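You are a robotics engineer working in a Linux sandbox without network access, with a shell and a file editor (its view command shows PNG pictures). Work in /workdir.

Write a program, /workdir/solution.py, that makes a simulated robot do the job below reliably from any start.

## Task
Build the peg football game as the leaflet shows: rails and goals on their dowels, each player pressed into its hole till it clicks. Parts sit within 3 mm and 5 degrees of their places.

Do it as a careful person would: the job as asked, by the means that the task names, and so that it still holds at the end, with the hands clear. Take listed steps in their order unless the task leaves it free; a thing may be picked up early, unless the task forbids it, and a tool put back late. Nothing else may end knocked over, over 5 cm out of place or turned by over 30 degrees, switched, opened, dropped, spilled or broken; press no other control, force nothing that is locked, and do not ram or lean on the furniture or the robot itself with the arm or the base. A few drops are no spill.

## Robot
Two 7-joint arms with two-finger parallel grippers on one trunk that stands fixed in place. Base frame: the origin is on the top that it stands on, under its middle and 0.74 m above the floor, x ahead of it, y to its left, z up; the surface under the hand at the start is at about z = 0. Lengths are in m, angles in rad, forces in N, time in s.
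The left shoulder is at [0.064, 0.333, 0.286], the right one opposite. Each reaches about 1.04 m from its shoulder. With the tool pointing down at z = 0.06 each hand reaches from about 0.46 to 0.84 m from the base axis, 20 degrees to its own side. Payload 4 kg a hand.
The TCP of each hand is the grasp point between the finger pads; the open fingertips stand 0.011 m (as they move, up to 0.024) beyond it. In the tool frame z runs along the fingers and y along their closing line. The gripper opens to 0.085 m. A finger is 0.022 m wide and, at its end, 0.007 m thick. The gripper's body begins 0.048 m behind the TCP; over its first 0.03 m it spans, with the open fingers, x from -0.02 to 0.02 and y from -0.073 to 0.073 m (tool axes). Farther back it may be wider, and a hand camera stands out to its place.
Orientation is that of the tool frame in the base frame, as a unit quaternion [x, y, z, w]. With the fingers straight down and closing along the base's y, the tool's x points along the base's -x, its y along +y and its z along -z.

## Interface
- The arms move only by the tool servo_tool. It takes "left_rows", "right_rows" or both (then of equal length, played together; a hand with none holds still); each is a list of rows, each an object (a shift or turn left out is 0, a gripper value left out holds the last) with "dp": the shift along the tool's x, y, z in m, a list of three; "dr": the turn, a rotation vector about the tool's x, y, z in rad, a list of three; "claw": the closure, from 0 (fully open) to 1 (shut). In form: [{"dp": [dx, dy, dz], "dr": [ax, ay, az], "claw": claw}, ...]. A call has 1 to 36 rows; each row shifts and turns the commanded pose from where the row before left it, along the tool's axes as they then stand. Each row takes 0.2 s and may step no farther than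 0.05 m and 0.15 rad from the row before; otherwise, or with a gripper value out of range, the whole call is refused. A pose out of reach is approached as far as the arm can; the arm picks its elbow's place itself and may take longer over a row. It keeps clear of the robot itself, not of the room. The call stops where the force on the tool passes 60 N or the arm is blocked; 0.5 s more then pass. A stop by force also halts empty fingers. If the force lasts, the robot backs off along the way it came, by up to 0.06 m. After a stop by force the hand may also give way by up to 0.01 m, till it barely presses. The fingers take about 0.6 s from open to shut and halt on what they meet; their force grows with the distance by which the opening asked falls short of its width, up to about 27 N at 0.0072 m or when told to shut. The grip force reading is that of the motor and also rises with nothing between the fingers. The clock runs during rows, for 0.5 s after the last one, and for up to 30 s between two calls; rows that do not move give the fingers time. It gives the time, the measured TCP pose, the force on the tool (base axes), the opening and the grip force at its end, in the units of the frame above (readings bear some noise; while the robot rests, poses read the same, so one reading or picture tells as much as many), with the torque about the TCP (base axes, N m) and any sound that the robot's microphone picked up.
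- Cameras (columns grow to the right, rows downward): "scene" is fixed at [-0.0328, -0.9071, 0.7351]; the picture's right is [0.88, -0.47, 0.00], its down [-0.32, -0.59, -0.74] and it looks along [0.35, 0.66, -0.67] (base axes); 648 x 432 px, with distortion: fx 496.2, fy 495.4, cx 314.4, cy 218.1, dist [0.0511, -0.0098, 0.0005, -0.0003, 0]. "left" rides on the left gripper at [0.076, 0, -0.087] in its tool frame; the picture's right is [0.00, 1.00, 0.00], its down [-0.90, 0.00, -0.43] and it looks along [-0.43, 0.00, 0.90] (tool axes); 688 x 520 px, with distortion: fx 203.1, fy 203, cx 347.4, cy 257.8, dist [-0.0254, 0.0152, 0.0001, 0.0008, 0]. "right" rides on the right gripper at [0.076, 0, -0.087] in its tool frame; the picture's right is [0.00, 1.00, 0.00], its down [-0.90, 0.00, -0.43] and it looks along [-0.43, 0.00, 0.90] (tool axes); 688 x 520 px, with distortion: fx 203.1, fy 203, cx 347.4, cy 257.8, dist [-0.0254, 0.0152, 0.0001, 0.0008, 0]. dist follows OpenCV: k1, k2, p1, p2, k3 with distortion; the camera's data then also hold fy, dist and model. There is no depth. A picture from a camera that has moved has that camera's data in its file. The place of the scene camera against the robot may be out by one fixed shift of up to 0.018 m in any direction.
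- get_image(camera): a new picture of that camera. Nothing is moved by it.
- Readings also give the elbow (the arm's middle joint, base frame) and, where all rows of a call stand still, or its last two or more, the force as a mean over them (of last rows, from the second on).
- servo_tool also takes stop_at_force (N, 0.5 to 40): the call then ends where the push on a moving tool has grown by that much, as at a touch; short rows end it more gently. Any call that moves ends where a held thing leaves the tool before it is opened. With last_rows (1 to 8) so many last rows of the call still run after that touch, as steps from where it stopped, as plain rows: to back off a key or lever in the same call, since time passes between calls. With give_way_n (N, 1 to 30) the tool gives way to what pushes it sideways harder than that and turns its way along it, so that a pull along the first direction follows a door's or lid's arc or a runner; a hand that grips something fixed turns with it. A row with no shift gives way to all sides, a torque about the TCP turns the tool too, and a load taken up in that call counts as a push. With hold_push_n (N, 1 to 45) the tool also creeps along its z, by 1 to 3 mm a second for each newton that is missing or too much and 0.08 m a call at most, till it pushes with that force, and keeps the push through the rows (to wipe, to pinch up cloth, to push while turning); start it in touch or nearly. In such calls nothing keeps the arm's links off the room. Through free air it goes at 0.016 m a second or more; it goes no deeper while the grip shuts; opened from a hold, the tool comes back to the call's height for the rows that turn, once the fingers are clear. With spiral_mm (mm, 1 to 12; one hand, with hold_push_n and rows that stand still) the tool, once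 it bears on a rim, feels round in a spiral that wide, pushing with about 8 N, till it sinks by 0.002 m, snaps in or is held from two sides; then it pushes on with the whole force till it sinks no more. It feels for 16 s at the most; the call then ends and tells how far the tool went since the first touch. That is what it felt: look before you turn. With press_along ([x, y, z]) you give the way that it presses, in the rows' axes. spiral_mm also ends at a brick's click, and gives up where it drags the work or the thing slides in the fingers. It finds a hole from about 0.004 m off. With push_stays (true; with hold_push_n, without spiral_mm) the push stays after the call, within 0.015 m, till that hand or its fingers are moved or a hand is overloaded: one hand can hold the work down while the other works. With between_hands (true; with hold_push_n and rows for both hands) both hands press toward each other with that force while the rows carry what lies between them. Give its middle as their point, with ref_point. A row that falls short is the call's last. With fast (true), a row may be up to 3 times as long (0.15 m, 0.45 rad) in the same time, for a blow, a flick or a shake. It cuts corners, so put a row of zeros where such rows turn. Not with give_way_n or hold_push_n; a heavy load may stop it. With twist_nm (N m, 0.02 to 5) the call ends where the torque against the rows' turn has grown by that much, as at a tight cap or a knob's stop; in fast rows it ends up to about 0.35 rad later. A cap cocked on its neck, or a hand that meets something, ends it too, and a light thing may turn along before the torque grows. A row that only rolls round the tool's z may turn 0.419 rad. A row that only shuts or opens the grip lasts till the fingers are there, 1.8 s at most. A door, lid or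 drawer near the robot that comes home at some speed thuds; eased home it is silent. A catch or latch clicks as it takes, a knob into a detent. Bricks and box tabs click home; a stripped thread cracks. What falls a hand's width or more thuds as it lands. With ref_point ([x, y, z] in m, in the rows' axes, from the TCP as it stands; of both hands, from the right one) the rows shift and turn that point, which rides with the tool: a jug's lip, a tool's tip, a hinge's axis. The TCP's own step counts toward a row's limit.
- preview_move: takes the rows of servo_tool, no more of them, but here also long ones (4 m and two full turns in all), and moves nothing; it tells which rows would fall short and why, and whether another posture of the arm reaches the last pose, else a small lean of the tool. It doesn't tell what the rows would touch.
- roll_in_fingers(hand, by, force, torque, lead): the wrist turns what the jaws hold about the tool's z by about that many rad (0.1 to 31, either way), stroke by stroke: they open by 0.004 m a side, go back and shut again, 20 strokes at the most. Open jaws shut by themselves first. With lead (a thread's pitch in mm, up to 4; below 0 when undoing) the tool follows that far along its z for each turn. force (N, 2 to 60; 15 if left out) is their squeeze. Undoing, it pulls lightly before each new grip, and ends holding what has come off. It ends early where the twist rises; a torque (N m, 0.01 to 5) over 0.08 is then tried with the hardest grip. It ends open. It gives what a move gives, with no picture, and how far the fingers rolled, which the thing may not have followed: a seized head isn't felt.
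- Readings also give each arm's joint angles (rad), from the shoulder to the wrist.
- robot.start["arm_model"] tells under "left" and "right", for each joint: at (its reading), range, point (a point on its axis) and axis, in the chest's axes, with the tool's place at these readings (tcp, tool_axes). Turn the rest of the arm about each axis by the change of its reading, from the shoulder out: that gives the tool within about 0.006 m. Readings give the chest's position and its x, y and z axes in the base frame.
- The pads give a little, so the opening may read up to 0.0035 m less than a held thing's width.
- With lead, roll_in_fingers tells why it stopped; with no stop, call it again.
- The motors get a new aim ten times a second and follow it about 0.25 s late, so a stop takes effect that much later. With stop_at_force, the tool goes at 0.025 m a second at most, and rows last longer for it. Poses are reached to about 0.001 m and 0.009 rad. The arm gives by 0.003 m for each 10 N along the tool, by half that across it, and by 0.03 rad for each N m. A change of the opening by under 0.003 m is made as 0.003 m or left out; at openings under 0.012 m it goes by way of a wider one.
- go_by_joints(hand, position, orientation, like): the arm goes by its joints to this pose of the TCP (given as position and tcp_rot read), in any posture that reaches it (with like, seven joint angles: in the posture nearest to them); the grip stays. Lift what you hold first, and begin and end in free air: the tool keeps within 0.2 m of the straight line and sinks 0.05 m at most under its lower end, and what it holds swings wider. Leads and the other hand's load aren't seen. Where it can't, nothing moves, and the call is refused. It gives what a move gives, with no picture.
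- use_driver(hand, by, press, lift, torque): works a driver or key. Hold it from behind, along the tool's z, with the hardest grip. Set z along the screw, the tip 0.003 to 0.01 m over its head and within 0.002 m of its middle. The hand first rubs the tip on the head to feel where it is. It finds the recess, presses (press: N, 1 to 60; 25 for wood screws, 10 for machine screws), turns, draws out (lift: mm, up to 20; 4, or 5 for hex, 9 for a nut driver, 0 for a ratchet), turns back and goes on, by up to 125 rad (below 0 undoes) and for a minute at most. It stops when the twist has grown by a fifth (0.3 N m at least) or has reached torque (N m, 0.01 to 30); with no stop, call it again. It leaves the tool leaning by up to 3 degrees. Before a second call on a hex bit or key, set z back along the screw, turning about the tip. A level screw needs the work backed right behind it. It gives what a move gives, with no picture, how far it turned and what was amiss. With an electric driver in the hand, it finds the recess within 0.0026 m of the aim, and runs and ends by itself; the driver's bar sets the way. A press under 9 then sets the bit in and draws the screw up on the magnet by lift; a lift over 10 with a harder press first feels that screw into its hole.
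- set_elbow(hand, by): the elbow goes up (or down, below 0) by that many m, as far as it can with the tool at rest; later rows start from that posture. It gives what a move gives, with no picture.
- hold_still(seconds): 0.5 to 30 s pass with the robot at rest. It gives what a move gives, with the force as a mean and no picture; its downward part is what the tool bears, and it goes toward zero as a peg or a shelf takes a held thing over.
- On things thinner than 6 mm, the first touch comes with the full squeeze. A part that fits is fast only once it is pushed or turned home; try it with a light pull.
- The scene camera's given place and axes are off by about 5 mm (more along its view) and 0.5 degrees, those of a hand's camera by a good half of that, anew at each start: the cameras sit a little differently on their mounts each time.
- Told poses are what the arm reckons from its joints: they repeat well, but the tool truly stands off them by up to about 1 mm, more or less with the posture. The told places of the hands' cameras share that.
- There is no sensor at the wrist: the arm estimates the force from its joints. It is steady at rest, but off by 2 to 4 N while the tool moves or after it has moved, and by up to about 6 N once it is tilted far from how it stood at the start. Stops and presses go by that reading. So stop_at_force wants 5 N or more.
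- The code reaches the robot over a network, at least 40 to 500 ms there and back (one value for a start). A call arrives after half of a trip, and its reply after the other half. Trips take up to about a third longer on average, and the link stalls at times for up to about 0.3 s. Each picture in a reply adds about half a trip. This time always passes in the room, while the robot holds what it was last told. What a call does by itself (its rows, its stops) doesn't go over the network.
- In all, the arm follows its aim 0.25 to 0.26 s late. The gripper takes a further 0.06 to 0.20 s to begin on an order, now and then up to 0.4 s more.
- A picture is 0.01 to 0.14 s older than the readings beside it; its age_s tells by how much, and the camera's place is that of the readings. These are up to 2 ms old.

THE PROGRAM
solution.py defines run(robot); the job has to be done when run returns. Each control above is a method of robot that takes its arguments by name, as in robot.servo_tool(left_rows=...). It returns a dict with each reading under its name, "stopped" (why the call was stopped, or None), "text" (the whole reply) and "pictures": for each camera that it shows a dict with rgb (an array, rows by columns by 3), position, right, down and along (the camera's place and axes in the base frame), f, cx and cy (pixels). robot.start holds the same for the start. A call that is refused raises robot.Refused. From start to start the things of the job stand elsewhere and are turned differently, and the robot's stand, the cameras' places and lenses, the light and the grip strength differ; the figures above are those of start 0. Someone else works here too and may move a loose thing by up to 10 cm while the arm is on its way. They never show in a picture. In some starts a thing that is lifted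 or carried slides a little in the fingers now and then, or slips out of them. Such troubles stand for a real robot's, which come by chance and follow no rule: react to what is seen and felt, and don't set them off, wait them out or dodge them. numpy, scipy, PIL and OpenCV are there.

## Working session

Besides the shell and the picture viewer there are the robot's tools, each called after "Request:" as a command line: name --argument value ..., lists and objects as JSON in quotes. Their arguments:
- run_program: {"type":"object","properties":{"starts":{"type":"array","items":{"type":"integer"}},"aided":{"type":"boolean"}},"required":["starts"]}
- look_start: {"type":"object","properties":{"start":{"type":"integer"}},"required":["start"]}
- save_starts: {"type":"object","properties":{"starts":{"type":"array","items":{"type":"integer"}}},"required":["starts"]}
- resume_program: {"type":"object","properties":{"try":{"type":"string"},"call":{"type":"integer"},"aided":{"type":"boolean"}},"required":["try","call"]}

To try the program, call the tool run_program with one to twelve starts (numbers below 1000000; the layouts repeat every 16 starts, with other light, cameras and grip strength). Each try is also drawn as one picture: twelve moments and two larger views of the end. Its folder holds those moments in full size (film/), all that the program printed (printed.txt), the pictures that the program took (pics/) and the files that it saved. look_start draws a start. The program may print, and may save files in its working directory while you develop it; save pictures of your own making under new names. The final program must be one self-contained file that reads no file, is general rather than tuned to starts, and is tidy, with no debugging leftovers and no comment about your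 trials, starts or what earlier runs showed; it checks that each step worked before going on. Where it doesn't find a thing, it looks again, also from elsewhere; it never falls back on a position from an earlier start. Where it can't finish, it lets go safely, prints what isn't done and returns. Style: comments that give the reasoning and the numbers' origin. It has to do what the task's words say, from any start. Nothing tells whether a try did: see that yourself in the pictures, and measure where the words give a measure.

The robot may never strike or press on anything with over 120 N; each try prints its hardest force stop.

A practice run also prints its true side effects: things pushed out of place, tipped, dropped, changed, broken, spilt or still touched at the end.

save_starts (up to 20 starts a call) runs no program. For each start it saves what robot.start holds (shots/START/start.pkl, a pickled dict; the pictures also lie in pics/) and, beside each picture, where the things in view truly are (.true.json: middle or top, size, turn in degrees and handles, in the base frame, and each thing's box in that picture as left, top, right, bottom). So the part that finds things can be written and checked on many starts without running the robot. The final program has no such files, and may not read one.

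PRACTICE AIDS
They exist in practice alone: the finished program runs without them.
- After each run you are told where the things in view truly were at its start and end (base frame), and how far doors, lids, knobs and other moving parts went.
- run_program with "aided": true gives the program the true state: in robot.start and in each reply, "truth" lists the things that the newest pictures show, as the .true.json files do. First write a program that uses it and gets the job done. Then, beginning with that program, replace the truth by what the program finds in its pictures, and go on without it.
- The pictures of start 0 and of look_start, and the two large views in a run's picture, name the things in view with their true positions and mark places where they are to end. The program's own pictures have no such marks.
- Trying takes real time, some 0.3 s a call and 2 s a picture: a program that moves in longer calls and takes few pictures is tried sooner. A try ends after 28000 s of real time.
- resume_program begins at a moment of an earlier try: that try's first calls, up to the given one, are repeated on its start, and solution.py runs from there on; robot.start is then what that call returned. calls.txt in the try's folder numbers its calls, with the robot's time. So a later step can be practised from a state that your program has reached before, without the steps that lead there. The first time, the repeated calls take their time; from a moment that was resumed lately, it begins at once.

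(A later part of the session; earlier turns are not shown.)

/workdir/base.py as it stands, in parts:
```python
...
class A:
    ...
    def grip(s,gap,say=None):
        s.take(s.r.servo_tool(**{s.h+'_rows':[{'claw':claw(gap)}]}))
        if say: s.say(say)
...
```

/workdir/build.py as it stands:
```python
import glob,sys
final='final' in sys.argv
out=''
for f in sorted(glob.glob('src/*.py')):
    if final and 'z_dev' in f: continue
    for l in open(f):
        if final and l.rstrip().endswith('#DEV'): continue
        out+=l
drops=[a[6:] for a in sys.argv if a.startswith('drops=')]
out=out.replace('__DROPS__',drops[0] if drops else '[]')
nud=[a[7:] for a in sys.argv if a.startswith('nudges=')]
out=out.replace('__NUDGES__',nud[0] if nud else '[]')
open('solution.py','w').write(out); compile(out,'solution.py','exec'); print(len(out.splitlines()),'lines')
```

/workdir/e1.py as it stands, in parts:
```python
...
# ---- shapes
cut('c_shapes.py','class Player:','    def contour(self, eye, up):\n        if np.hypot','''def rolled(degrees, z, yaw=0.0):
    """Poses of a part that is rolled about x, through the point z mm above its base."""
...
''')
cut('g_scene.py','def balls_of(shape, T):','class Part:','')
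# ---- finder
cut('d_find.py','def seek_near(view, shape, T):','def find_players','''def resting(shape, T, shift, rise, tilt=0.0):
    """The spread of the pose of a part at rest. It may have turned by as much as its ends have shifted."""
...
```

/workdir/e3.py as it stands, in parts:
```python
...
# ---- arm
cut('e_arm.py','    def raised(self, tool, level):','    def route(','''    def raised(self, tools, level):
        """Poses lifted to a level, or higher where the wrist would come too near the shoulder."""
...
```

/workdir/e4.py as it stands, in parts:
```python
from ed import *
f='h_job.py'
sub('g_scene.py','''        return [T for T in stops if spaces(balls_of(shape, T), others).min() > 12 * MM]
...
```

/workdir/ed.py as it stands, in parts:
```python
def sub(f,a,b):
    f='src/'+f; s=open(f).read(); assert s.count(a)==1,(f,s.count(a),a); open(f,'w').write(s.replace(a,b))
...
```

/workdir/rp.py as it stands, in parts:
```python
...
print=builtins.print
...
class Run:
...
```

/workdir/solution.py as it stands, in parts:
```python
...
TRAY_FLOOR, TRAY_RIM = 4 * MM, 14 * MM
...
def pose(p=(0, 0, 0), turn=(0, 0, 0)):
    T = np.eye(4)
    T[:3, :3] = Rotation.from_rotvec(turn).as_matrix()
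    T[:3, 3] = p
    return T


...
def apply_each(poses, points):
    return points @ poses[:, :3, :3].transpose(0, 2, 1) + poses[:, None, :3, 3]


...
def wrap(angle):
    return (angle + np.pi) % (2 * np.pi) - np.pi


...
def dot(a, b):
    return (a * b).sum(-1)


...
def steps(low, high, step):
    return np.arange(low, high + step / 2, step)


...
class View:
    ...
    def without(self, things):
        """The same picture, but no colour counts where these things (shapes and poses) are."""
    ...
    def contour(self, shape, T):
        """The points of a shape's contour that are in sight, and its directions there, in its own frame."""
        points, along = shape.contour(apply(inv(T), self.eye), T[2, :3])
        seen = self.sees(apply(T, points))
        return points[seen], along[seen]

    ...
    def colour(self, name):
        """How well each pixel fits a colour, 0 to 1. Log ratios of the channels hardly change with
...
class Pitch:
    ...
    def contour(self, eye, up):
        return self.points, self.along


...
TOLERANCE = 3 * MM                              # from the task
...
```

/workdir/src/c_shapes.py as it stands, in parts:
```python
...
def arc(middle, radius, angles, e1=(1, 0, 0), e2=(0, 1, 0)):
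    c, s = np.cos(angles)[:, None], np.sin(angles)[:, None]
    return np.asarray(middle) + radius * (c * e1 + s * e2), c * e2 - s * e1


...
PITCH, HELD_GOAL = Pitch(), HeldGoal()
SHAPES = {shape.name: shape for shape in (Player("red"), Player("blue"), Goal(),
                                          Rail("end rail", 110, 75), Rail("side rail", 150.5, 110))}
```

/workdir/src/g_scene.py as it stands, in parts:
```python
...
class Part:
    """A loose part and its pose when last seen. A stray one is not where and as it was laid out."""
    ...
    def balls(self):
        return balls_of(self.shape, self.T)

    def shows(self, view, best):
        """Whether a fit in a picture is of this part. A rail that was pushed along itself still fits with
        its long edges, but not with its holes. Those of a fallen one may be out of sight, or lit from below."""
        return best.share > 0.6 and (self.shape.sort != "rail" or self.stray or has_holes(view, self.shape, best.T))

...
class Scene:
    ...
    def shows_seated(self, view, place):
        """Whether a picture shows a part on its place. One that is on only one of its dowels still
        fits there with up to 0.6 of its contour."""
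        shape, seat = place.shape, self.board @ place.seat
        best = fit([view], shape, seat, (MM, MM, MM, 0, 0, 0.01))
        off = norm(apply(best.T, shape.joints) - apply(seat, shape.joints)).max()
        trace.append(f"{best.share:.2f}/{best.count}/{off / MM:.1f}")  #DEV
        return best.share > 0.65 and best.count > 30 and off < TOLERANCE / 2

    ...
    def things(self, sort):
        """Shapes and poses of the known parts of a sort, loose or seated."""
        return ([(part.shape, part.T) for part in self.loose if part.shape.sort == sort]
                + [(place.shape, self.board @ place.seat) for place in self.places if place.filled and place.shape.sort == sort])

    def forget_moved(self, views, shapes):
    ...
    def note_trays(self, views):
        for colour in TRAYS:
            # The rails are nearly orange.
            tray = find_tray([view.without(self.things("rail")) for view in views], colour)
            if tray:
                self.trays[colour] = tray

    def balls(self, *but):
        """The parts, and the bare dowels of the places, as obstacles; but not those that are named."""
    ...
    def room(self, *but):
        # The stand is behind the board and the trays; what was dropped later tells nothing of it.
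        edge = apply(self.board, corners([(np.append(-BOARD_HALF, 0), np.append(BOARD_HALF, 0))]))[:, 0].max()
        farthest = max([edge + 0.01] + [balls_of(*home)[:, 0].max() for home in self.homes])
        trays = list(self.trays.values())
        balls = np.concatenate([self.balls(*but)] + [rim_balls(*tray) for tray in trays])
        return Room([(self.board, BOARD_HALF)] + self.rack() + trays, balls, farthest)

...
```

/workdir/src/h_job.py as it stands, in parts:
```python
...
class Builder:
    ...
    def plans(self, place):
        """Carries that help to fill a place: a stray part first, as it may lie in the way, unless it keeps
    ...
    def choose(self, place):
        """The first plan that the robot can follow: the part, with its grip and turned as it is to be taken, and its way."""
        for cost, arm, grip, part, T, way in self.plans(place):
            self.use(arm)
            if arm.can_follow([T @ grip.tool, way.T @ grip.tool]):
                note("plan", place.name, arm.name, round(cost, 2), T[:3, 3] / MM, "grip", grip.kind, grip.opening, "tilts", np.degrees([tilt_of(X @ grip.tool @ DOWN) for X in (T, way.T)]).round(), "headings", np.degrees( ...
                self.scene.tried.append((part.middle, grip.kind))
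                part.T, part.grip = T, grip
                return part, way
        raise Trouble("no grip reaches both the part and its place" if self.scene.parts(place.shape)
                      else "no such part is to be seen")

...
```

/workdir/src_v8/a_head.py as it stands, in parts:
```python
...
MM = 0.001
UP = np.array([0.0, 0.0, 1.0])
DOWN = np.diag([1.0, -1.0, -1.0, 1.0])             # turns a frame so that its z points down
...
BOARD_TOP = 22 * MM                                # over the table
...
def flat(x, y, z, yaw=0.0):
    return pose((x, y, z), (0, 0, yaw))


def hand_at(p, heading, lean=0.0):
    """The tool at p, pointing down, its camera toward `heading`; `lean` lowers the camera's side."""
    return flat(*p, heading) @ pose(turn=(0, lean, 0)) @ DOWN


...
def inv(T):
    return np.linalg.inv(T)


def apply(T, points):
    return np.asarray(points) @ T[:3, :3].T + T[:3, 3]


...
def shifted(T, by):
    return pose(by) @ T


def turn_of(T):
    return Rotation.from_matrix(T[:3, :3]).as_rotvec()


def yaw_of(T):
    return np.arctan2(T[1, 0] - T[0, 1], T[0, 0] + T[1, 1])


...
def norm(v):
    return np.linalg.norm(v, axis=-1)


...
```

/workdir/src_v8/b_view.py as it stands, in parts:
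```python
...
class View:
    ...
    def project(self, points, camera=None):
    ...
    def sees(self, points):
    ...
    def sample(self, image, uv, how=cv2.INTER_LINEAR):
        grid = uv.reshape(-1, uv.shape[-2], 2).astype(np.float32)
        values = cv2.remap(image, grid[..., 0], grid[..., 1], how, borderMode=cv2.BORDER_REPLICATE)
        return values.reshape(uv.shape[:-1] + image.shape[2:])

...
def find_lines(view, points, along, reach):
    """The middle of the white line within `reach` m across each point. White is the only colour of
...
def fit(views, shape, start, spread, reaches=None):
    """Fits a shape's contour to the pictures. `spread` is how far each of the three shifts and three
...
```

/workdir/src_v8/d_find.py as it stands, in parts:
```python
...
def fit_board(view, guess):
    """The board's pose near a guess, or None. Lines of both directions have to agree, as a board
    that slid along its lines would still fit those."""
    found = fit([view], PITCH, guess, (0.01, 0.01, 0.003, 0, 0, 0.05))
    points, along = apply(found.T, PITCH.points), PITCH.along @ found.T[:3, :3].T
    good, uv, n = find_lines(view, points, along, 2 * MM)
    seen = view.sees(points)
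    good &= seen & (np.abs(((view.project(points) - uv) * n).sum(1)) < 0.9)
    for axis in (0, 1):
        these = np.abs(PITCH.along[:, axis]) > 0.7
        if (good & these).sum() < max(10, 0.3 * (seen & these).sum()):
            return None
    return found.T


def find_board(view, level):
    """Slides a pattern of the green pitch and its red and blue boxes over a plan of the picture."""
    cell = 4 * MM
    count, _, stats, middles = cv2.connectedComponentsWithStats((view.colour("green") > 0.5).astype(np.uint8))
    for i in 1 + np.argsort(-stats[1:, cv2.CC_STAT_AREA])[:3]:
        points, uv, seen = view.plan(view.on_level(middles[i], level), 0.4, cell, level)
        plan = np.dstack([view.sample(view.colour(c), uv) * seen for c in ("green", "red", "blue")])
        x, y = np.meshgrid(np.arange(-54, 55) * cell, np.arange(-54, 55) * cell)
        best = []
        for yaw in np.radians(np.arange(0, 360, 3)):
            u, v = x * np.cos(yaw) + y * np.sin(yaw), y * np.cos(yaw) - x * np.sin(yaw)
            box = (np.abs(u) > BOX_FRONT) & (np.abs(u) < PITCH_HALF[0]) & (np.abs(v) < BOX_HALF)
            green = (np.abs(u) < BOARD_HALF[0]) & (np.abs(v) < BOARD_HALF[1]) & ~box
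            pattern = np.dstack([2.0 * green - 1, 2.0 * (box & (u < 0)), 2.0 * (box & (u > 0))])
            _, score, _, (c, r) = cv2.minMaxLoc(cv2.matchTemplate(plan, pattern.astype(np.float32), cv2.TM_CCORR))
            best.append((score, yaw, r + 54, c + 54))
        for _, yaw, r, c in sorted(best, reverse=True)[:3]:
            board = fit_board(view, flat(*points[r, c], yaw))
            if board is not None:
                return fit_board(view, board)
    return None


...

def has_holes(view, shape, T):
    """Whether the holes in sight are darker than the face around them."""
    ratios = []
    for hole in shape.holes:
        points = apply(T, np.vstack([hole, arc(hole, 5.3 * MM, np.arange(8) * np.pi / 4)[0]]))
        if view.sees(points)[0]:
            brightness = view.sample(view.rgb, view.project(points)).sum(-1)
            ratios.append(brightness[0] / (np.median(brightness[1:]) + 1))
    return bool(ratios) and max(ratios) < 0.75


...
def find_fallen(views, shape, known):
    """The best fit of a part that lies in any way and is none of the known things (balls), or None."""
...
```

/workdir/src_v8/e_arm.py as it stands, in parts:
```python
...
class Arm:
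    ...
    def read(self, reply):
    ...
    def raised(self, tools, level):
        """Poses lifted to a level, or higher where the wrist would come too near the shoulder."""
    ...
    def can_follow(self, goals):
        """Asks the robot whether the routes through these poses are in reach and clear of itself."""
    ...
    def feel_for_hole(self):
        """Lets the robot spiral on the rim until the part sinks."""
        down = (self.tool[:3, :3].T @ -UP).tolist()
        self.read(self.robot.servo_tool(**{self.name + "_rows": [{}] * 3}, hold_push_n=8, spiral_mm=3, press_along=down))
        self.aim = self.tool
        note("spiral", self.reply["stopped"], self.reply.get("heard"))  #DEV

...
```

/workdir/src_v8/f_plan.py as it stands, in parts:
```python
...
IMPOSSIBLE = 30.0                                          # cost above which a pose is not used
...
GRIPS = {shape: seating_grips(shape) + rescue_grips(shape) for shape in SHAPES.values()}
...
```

View /workdir/v/a.png

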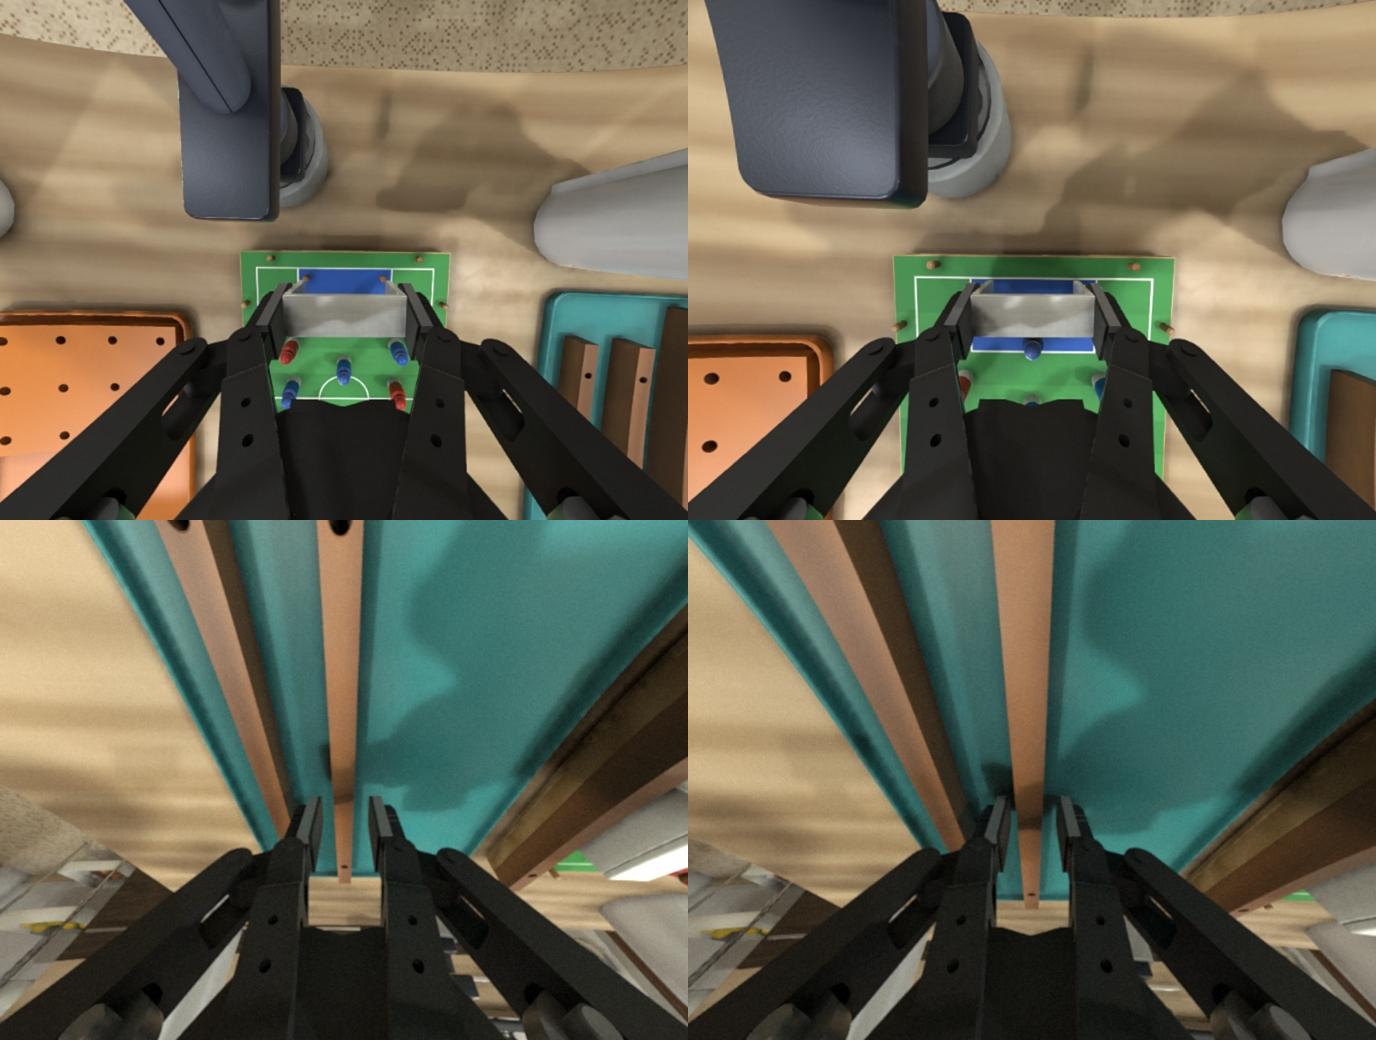

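```bash
cd /workdir && cat > x30.py <<'E'
from rp import *
r=Run('029_start123'); B=flat(0.261,0.076,BOARD_TOP,np.radians(-178.6))
for p in (95,96,103):
    view=r.view(p); found=fit([view],PITCH,B,(0.01,0.01,0.003,0,0,0.05))
    if p==95: B=found.T
    points, along = apply(found.T, PITCH.points), PITCH.along @ found.T[:3, :3].T
    good, uv, n = find_lines(view, points, along, 2 * MM); seen=view.sees(points); raw=good&(np.abs(((view.project(points) - uv) * n).sum(1)) < 0.9); good=raw&seen
    print(p,found.T[:3,3]/MM,np.degrees(yaw_of(found.T)),[((good&t).sum(),(raw&t).sum(),(seen&t).sum()) for t in (np.abs(PITCH.along[:,a])>0.7 for a in (0,1))])
sh=SHAPES['side rail']
for run,p,c in (('029_start126',111,(325.69,130.62,5.6)),('029_start126',112,(325.69,130.62,5.6)),('029_start126',117,(325.66,178.58,5.43)),('029_start129',101,(329.79,132.76,5.68))):
    view=Run(run).view(p); T=fit([view],sh,flat(*np.array(c)*MM),(1e-4,MM,1e-4,0,0,0.01)).T
    for hole in sh.holes:
        points = apply(T, np.vstack([hole, arc(hole, 5.3 * MM, np.arange(8) * np.pi / 4)[0]])); uv=view.project(points)
        b=view.sample(view.rgb,uv).sum(-1); print(run,p,view.sees(points)[0],uv[0],norm(uv[1:]-uv[0]).min().round(1),(b[0]/np.median(b[1:])).round(2))
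E
python3 x30.py; grep -l "board is not where" keep/*/notes.txt | while read f; do echo $f $(grep "board is not where" $f | cut -c1-70 | tr '\n' ';'); done; grep -c "rail moved" keep/*/notes.txt | grep -v ":0"
```

```text
95 [261.34  77.02  22.02] -178.52630285475396 [(13, 29, 30), (35, 66, 56)]
96 [261.21  77.12  22.25] -178.5344305367006 [(9, 20, 9), (49, 50, 54)]
103 [261.19  77.07  22.15] -178.5394010938485 [(9, 19, 9), (47, 52, 51)]
029_start126 111 True [343.98 347.21] 2.4 0.47
029_start126 111 False [339.66  -3.75] 17.9 0.02
029_start126 112 False [342.95 374.98] 2.2 0.52
029_start126 112 False [333.17 -48.58] 26.9 1.01
029_start126 117 False [344.73 374.5 ] 2.2 0.71
029_start126 117 False [333.87 -50.41] 26.5 0.94
029_start129 101 False [344.94 379.52] 2.1 0.59
029_start129 101 False [338.11  -2.85] 25.1 0.04
keep/015_start43/notes.txt [3 22s p1] ## the side rails: the board is not where it was;
keep/015_start45/notes.txt [418 550s p93] ## the goal at (137.5, 0) mm on the board: the board is;[438 583s p99] ## the goal at (137.5, 0) mm on the board: the board is;
keep/017_start3/notes.txt [945 1137s p191] ## the end rail at (-158, 0) mm on the board: the boa;
keep/029_start123/notes.txt [418 602s p96] ## the goal at (137.5, 0) mm on the board: the board is;[443 646s p103] ## the goal at (137.5, 0) mm on the board: the board i;
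keep/017_start0/notes.txt:2
keep/019_start65/notes.txt:1
keep/024_start107/notes.txt:1
keep/029_start126/notes.txt:2
keep/029_start129/notes.txt:2
```

```bash
cd /workdir && cat > x31.py <<'E'
from rp import *
r=Run('029_start123'); v0=r.view(96); cam=inv(v0.tool)@v0.T
sc=Scene(); B=flat(0,0,BOARD_TOP)
for place in sc.places:
    res={}
    for g in GRIPS[place.shape]:
        if not g.seats: continue
        for turn in (place.shape.turns[::2] if place.shape.sort=='player' else place.shape.turns):
            for h in (0.016,0.021,0.075):
                v=copy.copy(v0); v.tool=shifted(B@place.seat@flat(0,0,0,turn)@g.tool,h*UP); v.T=v.tool@cam; v.gap=g.width
                seen=v.sees(apply(B,PITCH.points)); n=min((seen&(np.abs(PITCH.along[:,a])>0.7)).sum() for a in (0,1))
                k=(round(np.degrees(yaw_of(g.tool@DOWN))),round(np.degrees(turn_of(inv(hand_at((0,0,0),yaw_of(g.tool@DOWN)))@g.tool)[1])),h); res[k]=min(res.get(k,999),int(n))
    print(place.name,sorted((n,k) for k,n in res.items())[:(14 if place.shape.sort=='goal' else 2)])
E
python3 x31.py
```

```text
the red player at (-105, 0) mm on the board [(48, (0, 0, 0.016)), (48, (0, 0, 0.021))]
the red player at (-65, 55) mm on the board [(51, (0, 0, 0.016)), (54, (0, 0, 0.021))]
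the red player at (-45, 0) mm on the board [(64, (0, -15, 0.016)), (64, (0, -8, 0.016))]
the red player at (-65, -55) mm on the board [(55, (0, 0, 0.016)), (58, (0, 0, 0.021))]
the red player at (20, -55) mm on the board [(55, (0, -8, 0.016)), (62, (0, -15, 0.016))]
the red player at (65, 55) mm on the board [(55, (0, 0, 0.016)), (58, (0, 0, 0.021))]
the blue player at (105, 0) mm on the board [(48, (0, 0, 0.016)), (48, (0, 0, 0.021))]
the blue player at (65, -55) mm on the board [(51, (0, 0, 0.016)), (54, (0, 0, 0.021))]
the blue player at (45, 0) mm on the board [(64, (0, -15, 0.016)), (64, (0, -8, 0.016))]
the blue player at (20, 55) mm on the board [(54, (0, -8, 0.016)), (62, (0, -15, 0.016))]
the blue player at (-20, 55) mm on the board [(55, (0, -8, 0.016)), (62, (0, -15, 0.016))]
the blue player at (-20, -55) mm on the board [(54, (0, -8, 0.016)), (62, (0, -15, 0.016))]
the goal at (-137.5, 0) mm on the board [(6, (0, 30, 0.016)), (9, (0, 30, 0.021)), (10, (0, 20, 0.016)), (11, (0, 20, 0.021)), (14, (0, 10, 0.016)), (18, (0, 10, 0.021)), (22, (0, 0, 0.016)), (24, (0, 0, 0.021)), (24, (0, 30, 0.075)), (30, (0, 20, 0.075)), (38, (0, -8, 0.016)), (42, (0, -8, 0.021)), (46, (0, 10, 0.075)), (55, (0, -15, 0.016))]
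the goal at (137.5, 0) mm on the board [(6, (0, 30, 0.016)), (9, (0, 30, 0.021)), (10, (0, 20, 0.016)), (11, (0, 20, 0.021)), (14, (0, 10, 0.016)), (18, (0, 10, 0.021)), (22, (0, 0, 0.016)), (24, (0, 0, 0.021)), (24, (0, 30, 0.075)), (30, (0, 20, 0.075)), (38, (0, -8, 0.016)), (42, (0, -8, 0.021)), (46, (0, 10, 0.075)), (55, (0, -15, 0.016))]
the end rail at (-158, 0) mm on the board [(11, (0, 30, 0.016)), (14, (0, 30, 0.021))]
the end rail at (158, 0) mm on the board [(11, (0, 30, 0.016)), (14, (0, 30, 0.021))]
the side rail at (0, -103) mm on the board [(49, (0, 30, 0.016)), (52, (0, 30, 0.021))]
the side rail at (0, 103) mm on the board [(49, (0, 30, 0.016)), (52, (0, 30, 0.021))]
```

```bash
cd /workdir && cat > x32.py <<'E'
import glob,re,sys,numpy as np
R=[]
for d in sorted(glob.glob('keep/02[3-9]_*')+glob.glob('keep/01[5-9]_*')):
    try: L=open(d+'/notes.txt').read().splitlines()
    except: continue
    L=[l for l in L if 'HEARD' not in l]
    for i,l in enumerate(L):
        if '] pressed ' in l and '] press ' in L[i-1]:
            a,b=re.findall(r'\[([-\d. e+]*)\]',l)[:2]
            R.append((l.endswith('True'),float(a.split()[2]),float(b.split()[2]),d[5:]))
T=np.array([r[1:3] for r in R if r[0]]); print(len(T),np.percentile(T,[0,5,25,50,75,95,100],axis=0).T.round(1))
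print([r[1:] for r in R if not r[0]])
E
python3 x32.py
```

```text
107 [[-1.5 -1.  -0.7 -0.3  0.   0.5  1.2]
 [ 0.5 11.6 14.1 16.6 18.6 22.7 31.4]]
[(-7.34, 0.5, '017_start12'), (-6.57, 1.3, '017_start2'), (-6.66, 0.6, '017_start5'), (-8.02, -2.6, '017_start7'), (-7.84, -1.4, '017_start7'), (-6.52, 2.5, '025_start115'), (-0.55, 49.8, '029_start121'), (-6.21, 1.0, '029_start124')]
```

```bash
cd /workdir && cat > x33.py <<'E'
from rp import *
E=[];S=[]
for d in sorted(glob.glob('keep/029_*')):
    r=Run(d[5:]); ps=[int(m) for m in re.findall(r'p(\d+)\] inspect',open(d+'/notes.txt').read())]
    v=r.view(ps[0]); B=find_board(v,BOARD_TOP); sc=Scene()
    for k,place in enumerate(sc.places[:12]):
        best=fit([v],place.shape,B@place.seat,(MM,MM,MM,0,0,0.01)); (S if k<6 else E).append((round(best.share,2),best.count))
print(sorted(S)[:14]); print(sorted(E)[-10:])
E
python3 x33.py
```

```text
[(0.43, 67), (0.48, 67), (0.49, 67), (0.54, 67), (0.63, 67), (0.64, 67), (0.66, 67), (0.67, 67), (0.69, 67), (0.69, 67), (0.72, 67), (0.72, 67), (0.73, 67), (0.73, 67)]
[(0.33, 36), (0.33, 36), (0.33, 67), (0.33, 67), (0.34, 67), (0.36, 36), (0.36, 36), (0.39, 36), (0.39, 67), (0.39, 67)]
```

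```bash
cd /workdir && cp -r src src_v9 && python3 - <<'E'
from ed import *
sub('d_find.py','''    that slid along its lines would still fit those."""''','''    that slid along its lines would still fit those. Parts may hide two thirds of them; behind the
    fingers that hold a goal, as few as six points of one direction stay in sight."""''')
sub('d_find.py','''        these = np.abs(PITCH.along[:, axis]) > 0.7
        if (good & these).sum() < max(10, 0.3 * (seen & these).sum()):
''','''        these = seen & (np.abs(PITCH.along[:, axis]) > 0.7)
        if good[these].sum() < max(np.clip(0.7 * these.sum(), 4, 10), 0.3 * these.sum()):
''')
sub('d_find.py','''    good &= seen & (np.abs(((view.project(points) - uv) * n).sum(1)) < 0.9)
''','''    good &= np.abs(dot(view.project(points) - uv, n)) < 0.9
''')
sub('d_find.py','''def has_holes(view, shape, T):
    """Whether the holes in sight are darker than the face around them."""''','''def has_holes(view, shape, T, if_hidden=False):
    """Whether the holes in sight are darker than the face around them."""''')
sub('d_find.py','return bool(ratios) and max(ratios) < 0.75','return max(ratios) < 0.75 if ratios else if_hidden')
sub('g_scene.py','''        return best.share > 0.6 and (self.shape.sort != "rail" or self.stray or has_holes(view, self.shape, best.T))''',
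'''        by_edges_alone = self.shape.sort != "rail" or self.stray
        return best.share > 0.6 and (by_edges_alone or has_holes(view, self.shape, best.T, if_hidden=True))''')
sub('g_scene.py','Those of a fallen one may be out of sight, or lit from below.','Those of a fallen one may face sideways, or be lit from below.')
sub('g_scene.py','''        """Whether a picture shows a part on its place. One that is on only one of its dowels still
        fits there with up to 0.6 of its contour."""''','''        """Whether a picture shows a part on its place. The lines around an empty hole fit up to 0.4 of a
        player's contour; a part that is on only one of its dowels still fits with up to 0.6 of its own."""''')
sub('g_scene.py','return best.share > 0.65 and best.count > 30 and off < TOLERANCE / 2','return best.share > (0.55 if shape.sort == "player" else 0.65) and best.count > 30 and off < TOLERANCE / 2')
E
python3 build.py final; awk 'length>125' solution.py | wc -l; awk 'length>120' solution.py | wc -l; awk 'length>125{print FNR": "length": "$0}' solution.py; grep -n "DEV\|note(\|trace\|snapshot" solution.py; python3 - <<'E'
import re,ast,collections
s=open('/workdir/solution.py').read()
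print([s[:m.start()].count('\n') for m in re.finditer(r'\n\n\n\n',s)])
t=ast.parse(s)
names=collections.Counter(re.findall(r'[A-Za-z_]\w*',re.sub(r'""".*?"""|#[^\n]*','',s,flags=re.S)))
for n in ast.walk(t):
    if isinstance(n,(ast.FunctionDef,ast.ClassDef)) and names[n.name]<2: print('unused',n.name)
    if isinstance(n,ast.Name) and isinstance(n.ctx,ast.Store) and names[n.id]<2: print('unused var',n.id,n.lineno)
    if isinstance(n,ast.Attribute) and isinstance(n.ctx,ast.Store) and names[n.attr]<2: print('unused attr',n.attr,n.lineno)
for f in ast.walk(t):
    if isinstance(f,ast.FunctionDef):
        st={n.id for n in ast.walk(f) if isinstance(n,ast.Name) and isinstance(n.ctx,ast.Store)}|{a.arg for a in f.args.args}
        ld={n.id for n in ast.walk(f) if isinstance(n,ast.Name) and isinstance(n.ctx,ast.Load)}
        u=st-ld-{'_','self'}
        if u: print(f.name,f.lineno,u)
import builtins
G={n.id for n in ast.walk(t) if isinstance(n,ast.Name) and isinstance(n.ctx,ast.Store)}|{n.name for n in ast.walk(t) if isinstance(n,(ast.FunctionDef,ast.ClassDef,ast.ExceptHandler))}|{n.arg for n in ast.walk(t) if isinstance(n,ast.arg)}|set(dir(builtins))
print({n.id for n in ast.walk(t) if isinstance(n,ast.Name)}-G)
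E
```

```text
2215 lines
6
12
456: 128:         self.boxes = np.array([((-r, -r, low), (r, r, high)) for r, low, high in ((4, -10, 0), (7.5, 0, 21), (5, 21, 33))]) * MM
575: 131:     ends = [np.append((half - 2 * MM) * signs, TRAY_RIM - TRAY_FLOOR - 2.5 * MM) for signs in ((1, 1), (1, -1), (-1, -1), (-1, 1))]
636: 129:     fits = np.min([np.where(seen, view.sample(view.colour(colour), uv), np.inf) for view, (_, uv, seen) in zip(views, plans)], 0)
1112: 129:     return [Grip((x, 0, 13), depth, 14, opening, 0, lean, abs(x) / 60 + 8 * (abs(x) > 70) + (9 - depth) / 4 + (28 - opening) / 8)
1338: 129:                 + [(place.shape, self.board @ place.seat) for place in self.places if place.filled and place.shape.sort == sort])
1957: 126:             poses = [T @ about(pads, flat(0, y, 0, yaw)) for y in steps(-10, 10, 1) * MM for yaw in steps(-0.15, 0.15, 0.015)]
[]
unused run
find_board 609 {'count'}
contour 424 {'eye', 'up'}
contour 469 {'up'}
patches 528 {'T'}
patches 561 {'T'}
choose 1756 {'cost'}
{'copy', 'Rotation', 'collections', 'cv2', 'np', 'least_squares', 'itertools'}
```

```bash
cd /workdir && awk 'length>120{print FNR": "length": "$0}' solution.py; sed -n 120,226p src/b_view.py; sed -n 98,157p src/f_plan.py
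```

```text
456: 128:         self.boxes = np.array([((-r, -r, low), (r, r, high)) for r, low, high in ((4, -10, 0), (7.5, 0, 21), (5, 21, 33))]) * MM
575: 131:     ends = [np.append((half - 2 * MM) * signs, TRAY_RIM - TRAY_FLOOR - 2.5 * MM) for signs in ((1, 1), (1, -1), (-1, -1), (-1, 1))]
636: 129:     fits = np.min([np.where(seen, view.sample(view.colour(colour), uv), np.inf) for view, (_, uv, seen) in zip(views, plans)], 0)
772: 122:             fits = view.sample(view.colour(colour), view.project(apply_each(poses, points))).mean(1) if len(points) else 0
920: 123:                 tool = pose(self.shoulder + out, tilt_a + t * (tilt_b - tilt_a)) @ hand_at((0, 0, 0), heading_a + t * turn)
1022: 121:         self.read(self.robot.servo_tool(**{self.name + "_rows": [{}] * 3}, hold_push_n=8, spiral_mm=3, press_along=down))
1112: 129:     return [Grip((x, 0, 13), depth, 14, opening, 0, lean, abs(x) / 60 + 8 * (abs(x) > 70) + (9 - depth) / 4 + (28 - opening) / 8)
1298: 124:         return sum(norm(middle - part.middle) < 0.01 and (grip is None or kind == grip.kind) for middle, kind in self.tried)
1338: 129:                 + [(place.shape, self.board @ place.seat) for place in self.places if place.filled and place.shape.sort == sort])
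1606: 125:             if costs[i] < IMPOSSIBLE and all(abs(wrap(headings[i] - h)) > 1.6 for h in taken) and arm.can_follow([tools[i]]):
1757: 125:         """The first plan that the robot can follow: the part, with its grip and turned as it is to be taken, and its way."""
1957: 126:             poses = [T @ about(pads, flat(0, y, 0, yaw)) for y in steps(-10, 10, 1) * MM for yaw in steps(-0.15, 0.15, 0.015)]
        x, y = np.meshgrid(middle[0] + s, middle[1] + s)
        points = np.stack([x, y, np.full_like(x, z)], -1)
        return points, self.project(points), self.sees(points)


def peak_offsets(strength, s):
    """Place and height of each row's highest point, refined by a parabola; and whether it is a top."""
    i = strength[:, 1:-1].argmax(1) + 1
    a, b, c = (strength[np.arange(len(i)), i + k] for k in (-1, 0, 1))
    offset = s[i] + (s[1] - s[0]) * 0.5 * (a - c) / np.minimum(a - 2 * b + c, -1e-6)
    return offset, b, (b >= a) & (b >= c)


def find_edges(view, points, along, reach):
    """The strongest colour step within `reach` pixels across each contour point."""
    uv, n = view.across(points, along)
    s = np.arange(-reach - 0.75, reach + 0.8, 0.25)
    line = uv[:, None] + s[:, None] * n[:, None]
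    side = np.stack([-n[:, 1], n[:, 0]], -1)[:, None]
    profile = sum(view.sample(view.rgb, line + k * side, cv2.INTER_CUBIC) for k in (-0.8, 0, 0.8)) / 3
    profile = cv2.GaussianBlur(profile, (7, 1), 1.5)
    offset, height, top = peak_offsets(norm(profile[:, 4:] - profile[:, :-4]), s[2:-2])
    return top & (height > 5), uv + offset[:, None] * n, n


def find_lines(view, points, along, reach):
    """The middle of the white line within `reach` m across each point. White is the only colour of
    the pitch that is bright in its darkest channel; the lines are 2 mm wide."""
    if "darkest" not in view.maps:
        view.maps["darkest"] = view.rgb.min(2)
    side, flank, cell = np.cross(UP, along), 15, 0.2 * MM
    count = int(reach / cell) + flank
    s = np.arange(-count, count + 1) * cell
    uv = view.project(points[:, None] + s[:, None] * side[:, None])
    profile = cv2.GaussianBlur(view.sample(view.maps["darkest"], uv, cv2.INTER_CUBIC), (13, 1), 3)
    ridge = profile[:, flank:-flank] - np.maximum(profile[:, :-2 * flank], profile[:, 2 * flank:])
    rows, i = np.arange(len(points)), ridge.argmax(1)
    height = ridge[rows, i]
    near = i[:, None] + flank + np.arange(-10, 11)
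    crest = profile[rows[:, None], near]
    crest = np.maximum(crest - crest.max(1, keepdims=True) + 0.6 * height[:, None], 1e-9)
    offset = (s[near] * crest).sum(1) / crest.sum(1)
    uv, n = view.across(points + offset[:, None] * side, along)
    return (height > 14) & (i > 0) & (i < ridge.shape[1] - 1), uv, n


class Fit:
    """A fitted pose, how many contour points are in sight, and the share of them that bear it out."""

    def __init__(self, T, count, share):
        self.T, self.count, self.share = T, count, share


def fit(views, shape, start, spread, reaches=None):
    """Fits a shape's contour to the pictures. `spread` is how far each of the three shifts and three
    turns is trusted to lie from `start`, in level axes that follow the shape's x; 0 holds it fixed."""
    spread = np.maximum(np.asarray(spread, float), 1e-7)
    axes = flat(*start[:3, 3], np.arctan2(start[1, 0], start[0, 0]))
    within = inv(axes) @ start

    def at(x):
        return axes @ pose(x[:3], x[3:]) @ within

    x, agreed = np.zeros(6), np.zeros(0, bool)
    for reach in reaches or shape.reaches:
        T, found = at(x), []
        for view in views:
            points, along = view.contour(shape, T)
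            if len(points):
                found.append((view, points) + shape.measure(view, apply(T, points), along @ T[:3, :3].T, reach))
        if not found:
            return Fit(start, 0, 0.0)

        def misses(x):
            T = at(x)
            return np.concatenate([dot(view.project(apply(T, points)) - uv, n) for view, points, _, uv, n in found])

        good = np.concatenate([f[2] for f in found])
        for scale in (2.0, 1.0, 0.5, 0.5):
            # Cauchy weights shut out shadows and foreign edges. Neighbouring points err alike, so
            # each counts as if it were 1.5 px uncertain.
            r = misses(x)
            J = np.array([(misses(x + d) - r) / 1e-6 for d in np.eye(6) * 1e-6]).T
            w = good / (1 + (r / scale) ** 2) / 1.5 ** 2
            x -= np.linalg.solve(J.T @ (J * w[:, None]) + np.diag(spread ** -2), J.T @ (w * r) + x / spread ** 2)
        agreed = good & (np.abs(misses(x)) < 0.9)
    return Fit(at(x), len(agreed), agreed.mean())


def edge_scores(view, shape, poses, reach=1.0):
    """For poses near each other, how much of the shape's contour lies within `reach` pixels of a
    colour step, 0 to 1."""
    points, along = view.contour(shape, poses[len(poses) // 2])
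    if len(points) < 12:
        return np.zeros(len(poses))
    uv, n = view.across(apply_each(poses, points), along @ poses[:, :3, :3].transpose(0, 2, 1))
    a, b = view.sample(view.rgb, uv + reach * n), view.sample(view.rgb, uv - reach * n)
    return np.sqrt(ramp(norm(a - b) / (norm(a + b) / 2 + 40), 0.02, 0.4)).mean(1)


def seek(views, shape, poses, spread, tries=4):
    """The best of the fits that start from the most promising of many poses. A fit alone may lock
    on to the wrong one of two parallel edges."""
    poses = np.array(poses)
    scores = sum(edge_scores(view, shape, poses) for view in views)
    fits = [fit(views, shape, poses[i], spread, (2.0, 1.5)) for i in np.argsort(-scores)[:tries]]
    return max(fits, key=lambda f: f.share)
class Room:
    """What the hand has to keep clear of: the table, the blocks on it (the pose of each top and its
    half sizes), the parts (as balls), the mast at the origin, and the leaflet's stand, which leans
    back by 30 degrees from just behind the farthest part."""

    def __init__(self, blocks, balls, farthest):
        self.blocks, self.balls, self.farthest = blocks, balls, farthest

    def ground(self, points, margin):
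        return np.max([T[2, 3] * over_block(T, half + margin, points) for T, half in self.blocks], 0)

    def beyond_stand(self, points):
        return (points[..., 0] - np.tan(np.pi / 6) * points[..., 2]).max(-1) - self.farthest

    def swerved(self, way, load):
        """A way shifted along x where a long load (points in the tool's frame) would swing into the stand,
        or into the mast or the arms' feet, which reach to x = 0.11 m. Its ends stay where they are."""
        points = apply_each(np.array(way), load)
        near, far = (np.maximum(depth - np.maximum(np.linspace(depth[0], depth[-1], len(way)), 0), 0)
                     for depth in (0.125 - points[..., 0].min(1), self.beyond_stand(points) + 0.015))
        return [shifted(tool, (x, 0, 0)) for tool, x in zip(way, near - far)]

    def crowding(self, tools, gap):
        """0 for poses with 6 mm to spare all round, 2 at 2 mm, and steeply more when nearer. Each pad
        shuts by up to 8 mm, and would pinch what stands in that way along with the part."""
        boxes = np.concatenate([hand_boxes(gap, 8 * MM), BULK])
        outline = apply_each(tools, corners(boxes))
        beyond = self.beyond_stand(outline)
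        cost = 3 * ramp(beyond, -0.03, 0.0) ** 2 + 300 * np.maximum(beyond, 0)
        cost += 3 * np.maximum(1 - (norm(outline[..., :2]).min(1) - 0.04) / 0.03, 0) ** 2
        height = (outline[..., 2] - self.ground(outline, 1.5 * MM)).min(1)
        cost += 2 * np.maximum(1 - height / (2 * MM), 0) ** 4
        local = (self.balls[:, :3] - tools[:, None, :3, 3]) @ tools[:, :3, :3]
        i, j = np.nonzero((np.abs(local[..., :2]) < (0.12, 0.11)).all(-1) & (local[..., 2] < 0.04))
        spare = np.ones(len(tools))
        np.minimum.at(spare, i, beyond_boxes(local[i, j], boxes) - self.balls[j, 3])
        return cost + 2 * np.maximum((6 * MM - spare) / (4 * MM), 0) ** 4


def pose_costs(arm, room, tools, gap):
    """Cost of working at each pose, coming straight down to it from the carrying level."""
    tools = np.array(tools)
    cost = np.maximum(arm.strain(tools), arm.strain(arm.raised(tools, CARRY_LEVEL)))
    tilt = np.arccos(np.clip(-tools[:, 2, 2], -1, 1))
    cost += 0.04 * arm.posture(tools)[3] ** 2 + 2 * tilt ** 2 + 2 * tilt ** 8
    in_reach = cost < IMPOSSIBLE
    if in_reach.any():
        cost[in_reach] += np.maximum(*(room.crowding(pose(z * UP) @ tools[in_reach], gap) for z in (0, 0.015)))
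    return np.where(cost < IMPOSSIBLE, cost, np.inf)


def best_turns(arm, grip, room, shape, poses, taking=False):
    """For each pose of a part, the easiest for a grip of the turns that leave it the same: the costs
    and the turned poses. An upright part can be set down with any grip; else the grip has to suit."""
    turned = np.array(poses)[:, None] @ np.array([flat(0, 0, 0, turn) for turn in shape.turns])
    upward = turned[..., 2, :3] @ grip.up
    valid = (upward > upward.max(1, keepdims=True) - 0.02) & (grip.suits(turned) | upright(turned) & (not taking))
    costs = np.full(valid.shape, np.inf)
    costs[valid] = pose_costs(arm, room, turned[valid] @ grip.tool, grip.opening)
    return costs.min(1), turned[np.arange(len(turned)), costs.argmin(1)]
```

```bash
cd /workdir && python3 - <<'E'
from ed import *
sub('c_shapes.py','''        self.boxes = np.array([((-r, -r, low), (r, r, high)) for r, low, high in ((4, -10, 0), (7.5, 0, 21), (5, 21, 33))]) * MM
''','''        peg_body_head = (4, -10, 0), (7.5, 0, 21), (5, 21, 33)
        self.boxes = np.array([((-r, -r, low), (r, r, high)) for r, low, high in peg_body_head]) * MM
''')
sub('c_shapes.py','''    ends = [np.append((half - 2 * MM) * signs, TRAY_RIM - TRAY_FLOOR - 2.5 * MM) for signs in ((1, 1), (1, -1), (-1, -1), (-1, 1))]
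''','''    ends = [np.append((half - 2 * MM) * signs, TRAY_RIM - TRAY_FLOOR - 2.5 * MM)
            for signs in ((1, 1), (1, -1), (-1, -1), (-1, 1))]
''')
sub('d_find.py','''np.inf) for view, (_, uv, seen) in zip(views, plans)], 0)''','''np.inf)
                   for view, (_, uv, seen) in zip(views, plans)], 0)''')
sub('d_find.py','''            fits = view.sample(view.colour(colour), view.project(apply_each(poses, points))).mean(1) if len(points) else 0
''','''            uv = view.project(apply_each(poses, points))
            fits = view.sample(view.colour(colour), uv).mean(1) if len(points) else 0
''')
sub('d_find.py','''    count, _, stats, middles = cv2.connectedComponentsWithStats((view.colour("green")''','''    _, _, stats, middles = cv2.connectedComponentsWithStats((view.colour("green")''')
sub('e_arm.py','''                tool = pose(self.shoulder + out, tilt_a + t * (tilt_b - tilt_a)) @ hand_at((0, 0, 0), heading_a + t * turn)
                way.append(self.raised(tool, level))
''','''                tilted = pose(self.shoulder + out, tilt_a + t * (tilt_b - tilt_a))
                way.append(self.raised(tilted @ hand_at((0, 0, 0), heading_a + t * turn), level))
''')
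sub('e_arm.py','''        down = (self.tool[:3, :3].T @ -UP).tolist()
        self.read(self.robot.servo_tool(**{self.name + "_rows": [{}] * 3}, hold_push_n=8, spiral_mm=3, press_along=down))
''','''        still, down = {self.name + "_rows": [{}] * 3}, (self.tool[:3, :3].T @ -UP).tolist()
        self.read(self.robot.servo_tool(**still, hold_push_n=8, spiral_mm=3, press_along=down))
''')
sub('f_plan.py','''opening, 0, lean, abs(x) / 60 + 8 * (abs(x) > 70)''','''opening, 0, lean,
                 abs(x) / 60 + 8 * (abs(x) > 70)''')
sub('g_scene.py','''(grip is None or kind == grip.kind) for middle, kind in self.tried)''','''(grip is None or kind == grip.kind)
                   for middle, kind in self.tried)''')
sub('g_scene.py','''        return ([(part.shape, part.T) for part in self.loose if part.shape.sort == sort]
                + [(place.shape, self.board @ place.seat) for place in self.places if place.filled and place.shape.sort == sort])
''','''        known = [(part.shape, part.T) for part in self.loose]
        known += [(place.shape, self.board @ place.seat) for place in self.places if place.filled]
        return [(shape, T) for shape, T in known if shape.sort == sort]
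''')
sub('h_job.py','''            if costs[i] < IMPOSSIBLE and all(abs(wrap(headings[i] - h)) > 1.6 for h in taken) and arm.can_follow([tools[i]]):
''','''            apart = all(abs(wrap(headings[i] - heading)) > 1.6 for heading in taken)
            if costs[i] < IMPOSSIBLE and apart and arm.can_follow([tools[i]]):
''')
sub('h_job.py','''"""The first plan that the robot can follow: the part, with its grip and turned as it is to be taken, and its way."""''','''"""The first plan that the robot can follow: the part, with its grip and turned to suit it, and its way."""''')
sub('h_job.py','''flat(0, y, 0, yaw)) for y in steps(-10, 10, 1) * MM for yaw''','''flat(0, y, 0, yaw))
                     for y in steps(-10, 10, 1) * MM for yaw''')
sub('h_job.py','''        for cost, arm, grip, part, T, way in self.plans(place):''','''        for _, arm, grip, part, T, way in self.plans(place):''')
sub('h_job.py','''place.name, arm.name, round(cost, 2),''','''place.name, arm.name, round(_, 2),''')
E
python3 build.py final; awk 'length>120' solution.py | wc -l; cat > x34.py <<'E'
from rp import *
r=Run('029_start123'); B=flat(0.261,0.076,BOARD_TOP,np.radians(-178.6))
for p in (95,96,103): print(fit_board(r.view(p),B)[:3,3]/MM, [fit_board(r.view(p),shifted(B,np.array(d)*MM)) is None for d in ((0,15,0),(15,0,0),(0,-30,0),(0,43,0),(20,20,0))])
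p=Part(SHAPES['side rail'],flat(0.32569,0.13062,0.0056)); v=Run('029_start126').view(112); print(p.shows(v,fit([v],p.shape,p.T,(1e-4,MM,1e-4,0,0,0.01))))
r=Run('029_start124'); V=[r.view(k) for k in (67,68,69)]; sc=Scene(); sc.board=find_board(V[0],BOARD_TOP)
for q in sc.places[:9]: q.filled=True
b=find_fallen([v.without(sc.things('player')) for v in V],SHAPES['blue player'],sc.balls()); print(b.T[:3,3]/MM,b.share); sc.note_trays(V); print(sc.trays); sc.room()
E
python3 x34.py; md5sum solution.py
```

```text
2224 lines
0
[261.34  77.02  22.02] [True, True, True, True, True]
[261.21  77.12  22.25] [True, True, True, True, True]
[261.19  77.07  22.15] [True, True, True, True, True]
True
[ 398.74 -210.19   29.56] 0.8507462686567164
{}
a86736988e240110f9f9fd0141c266bb  solution.py
```

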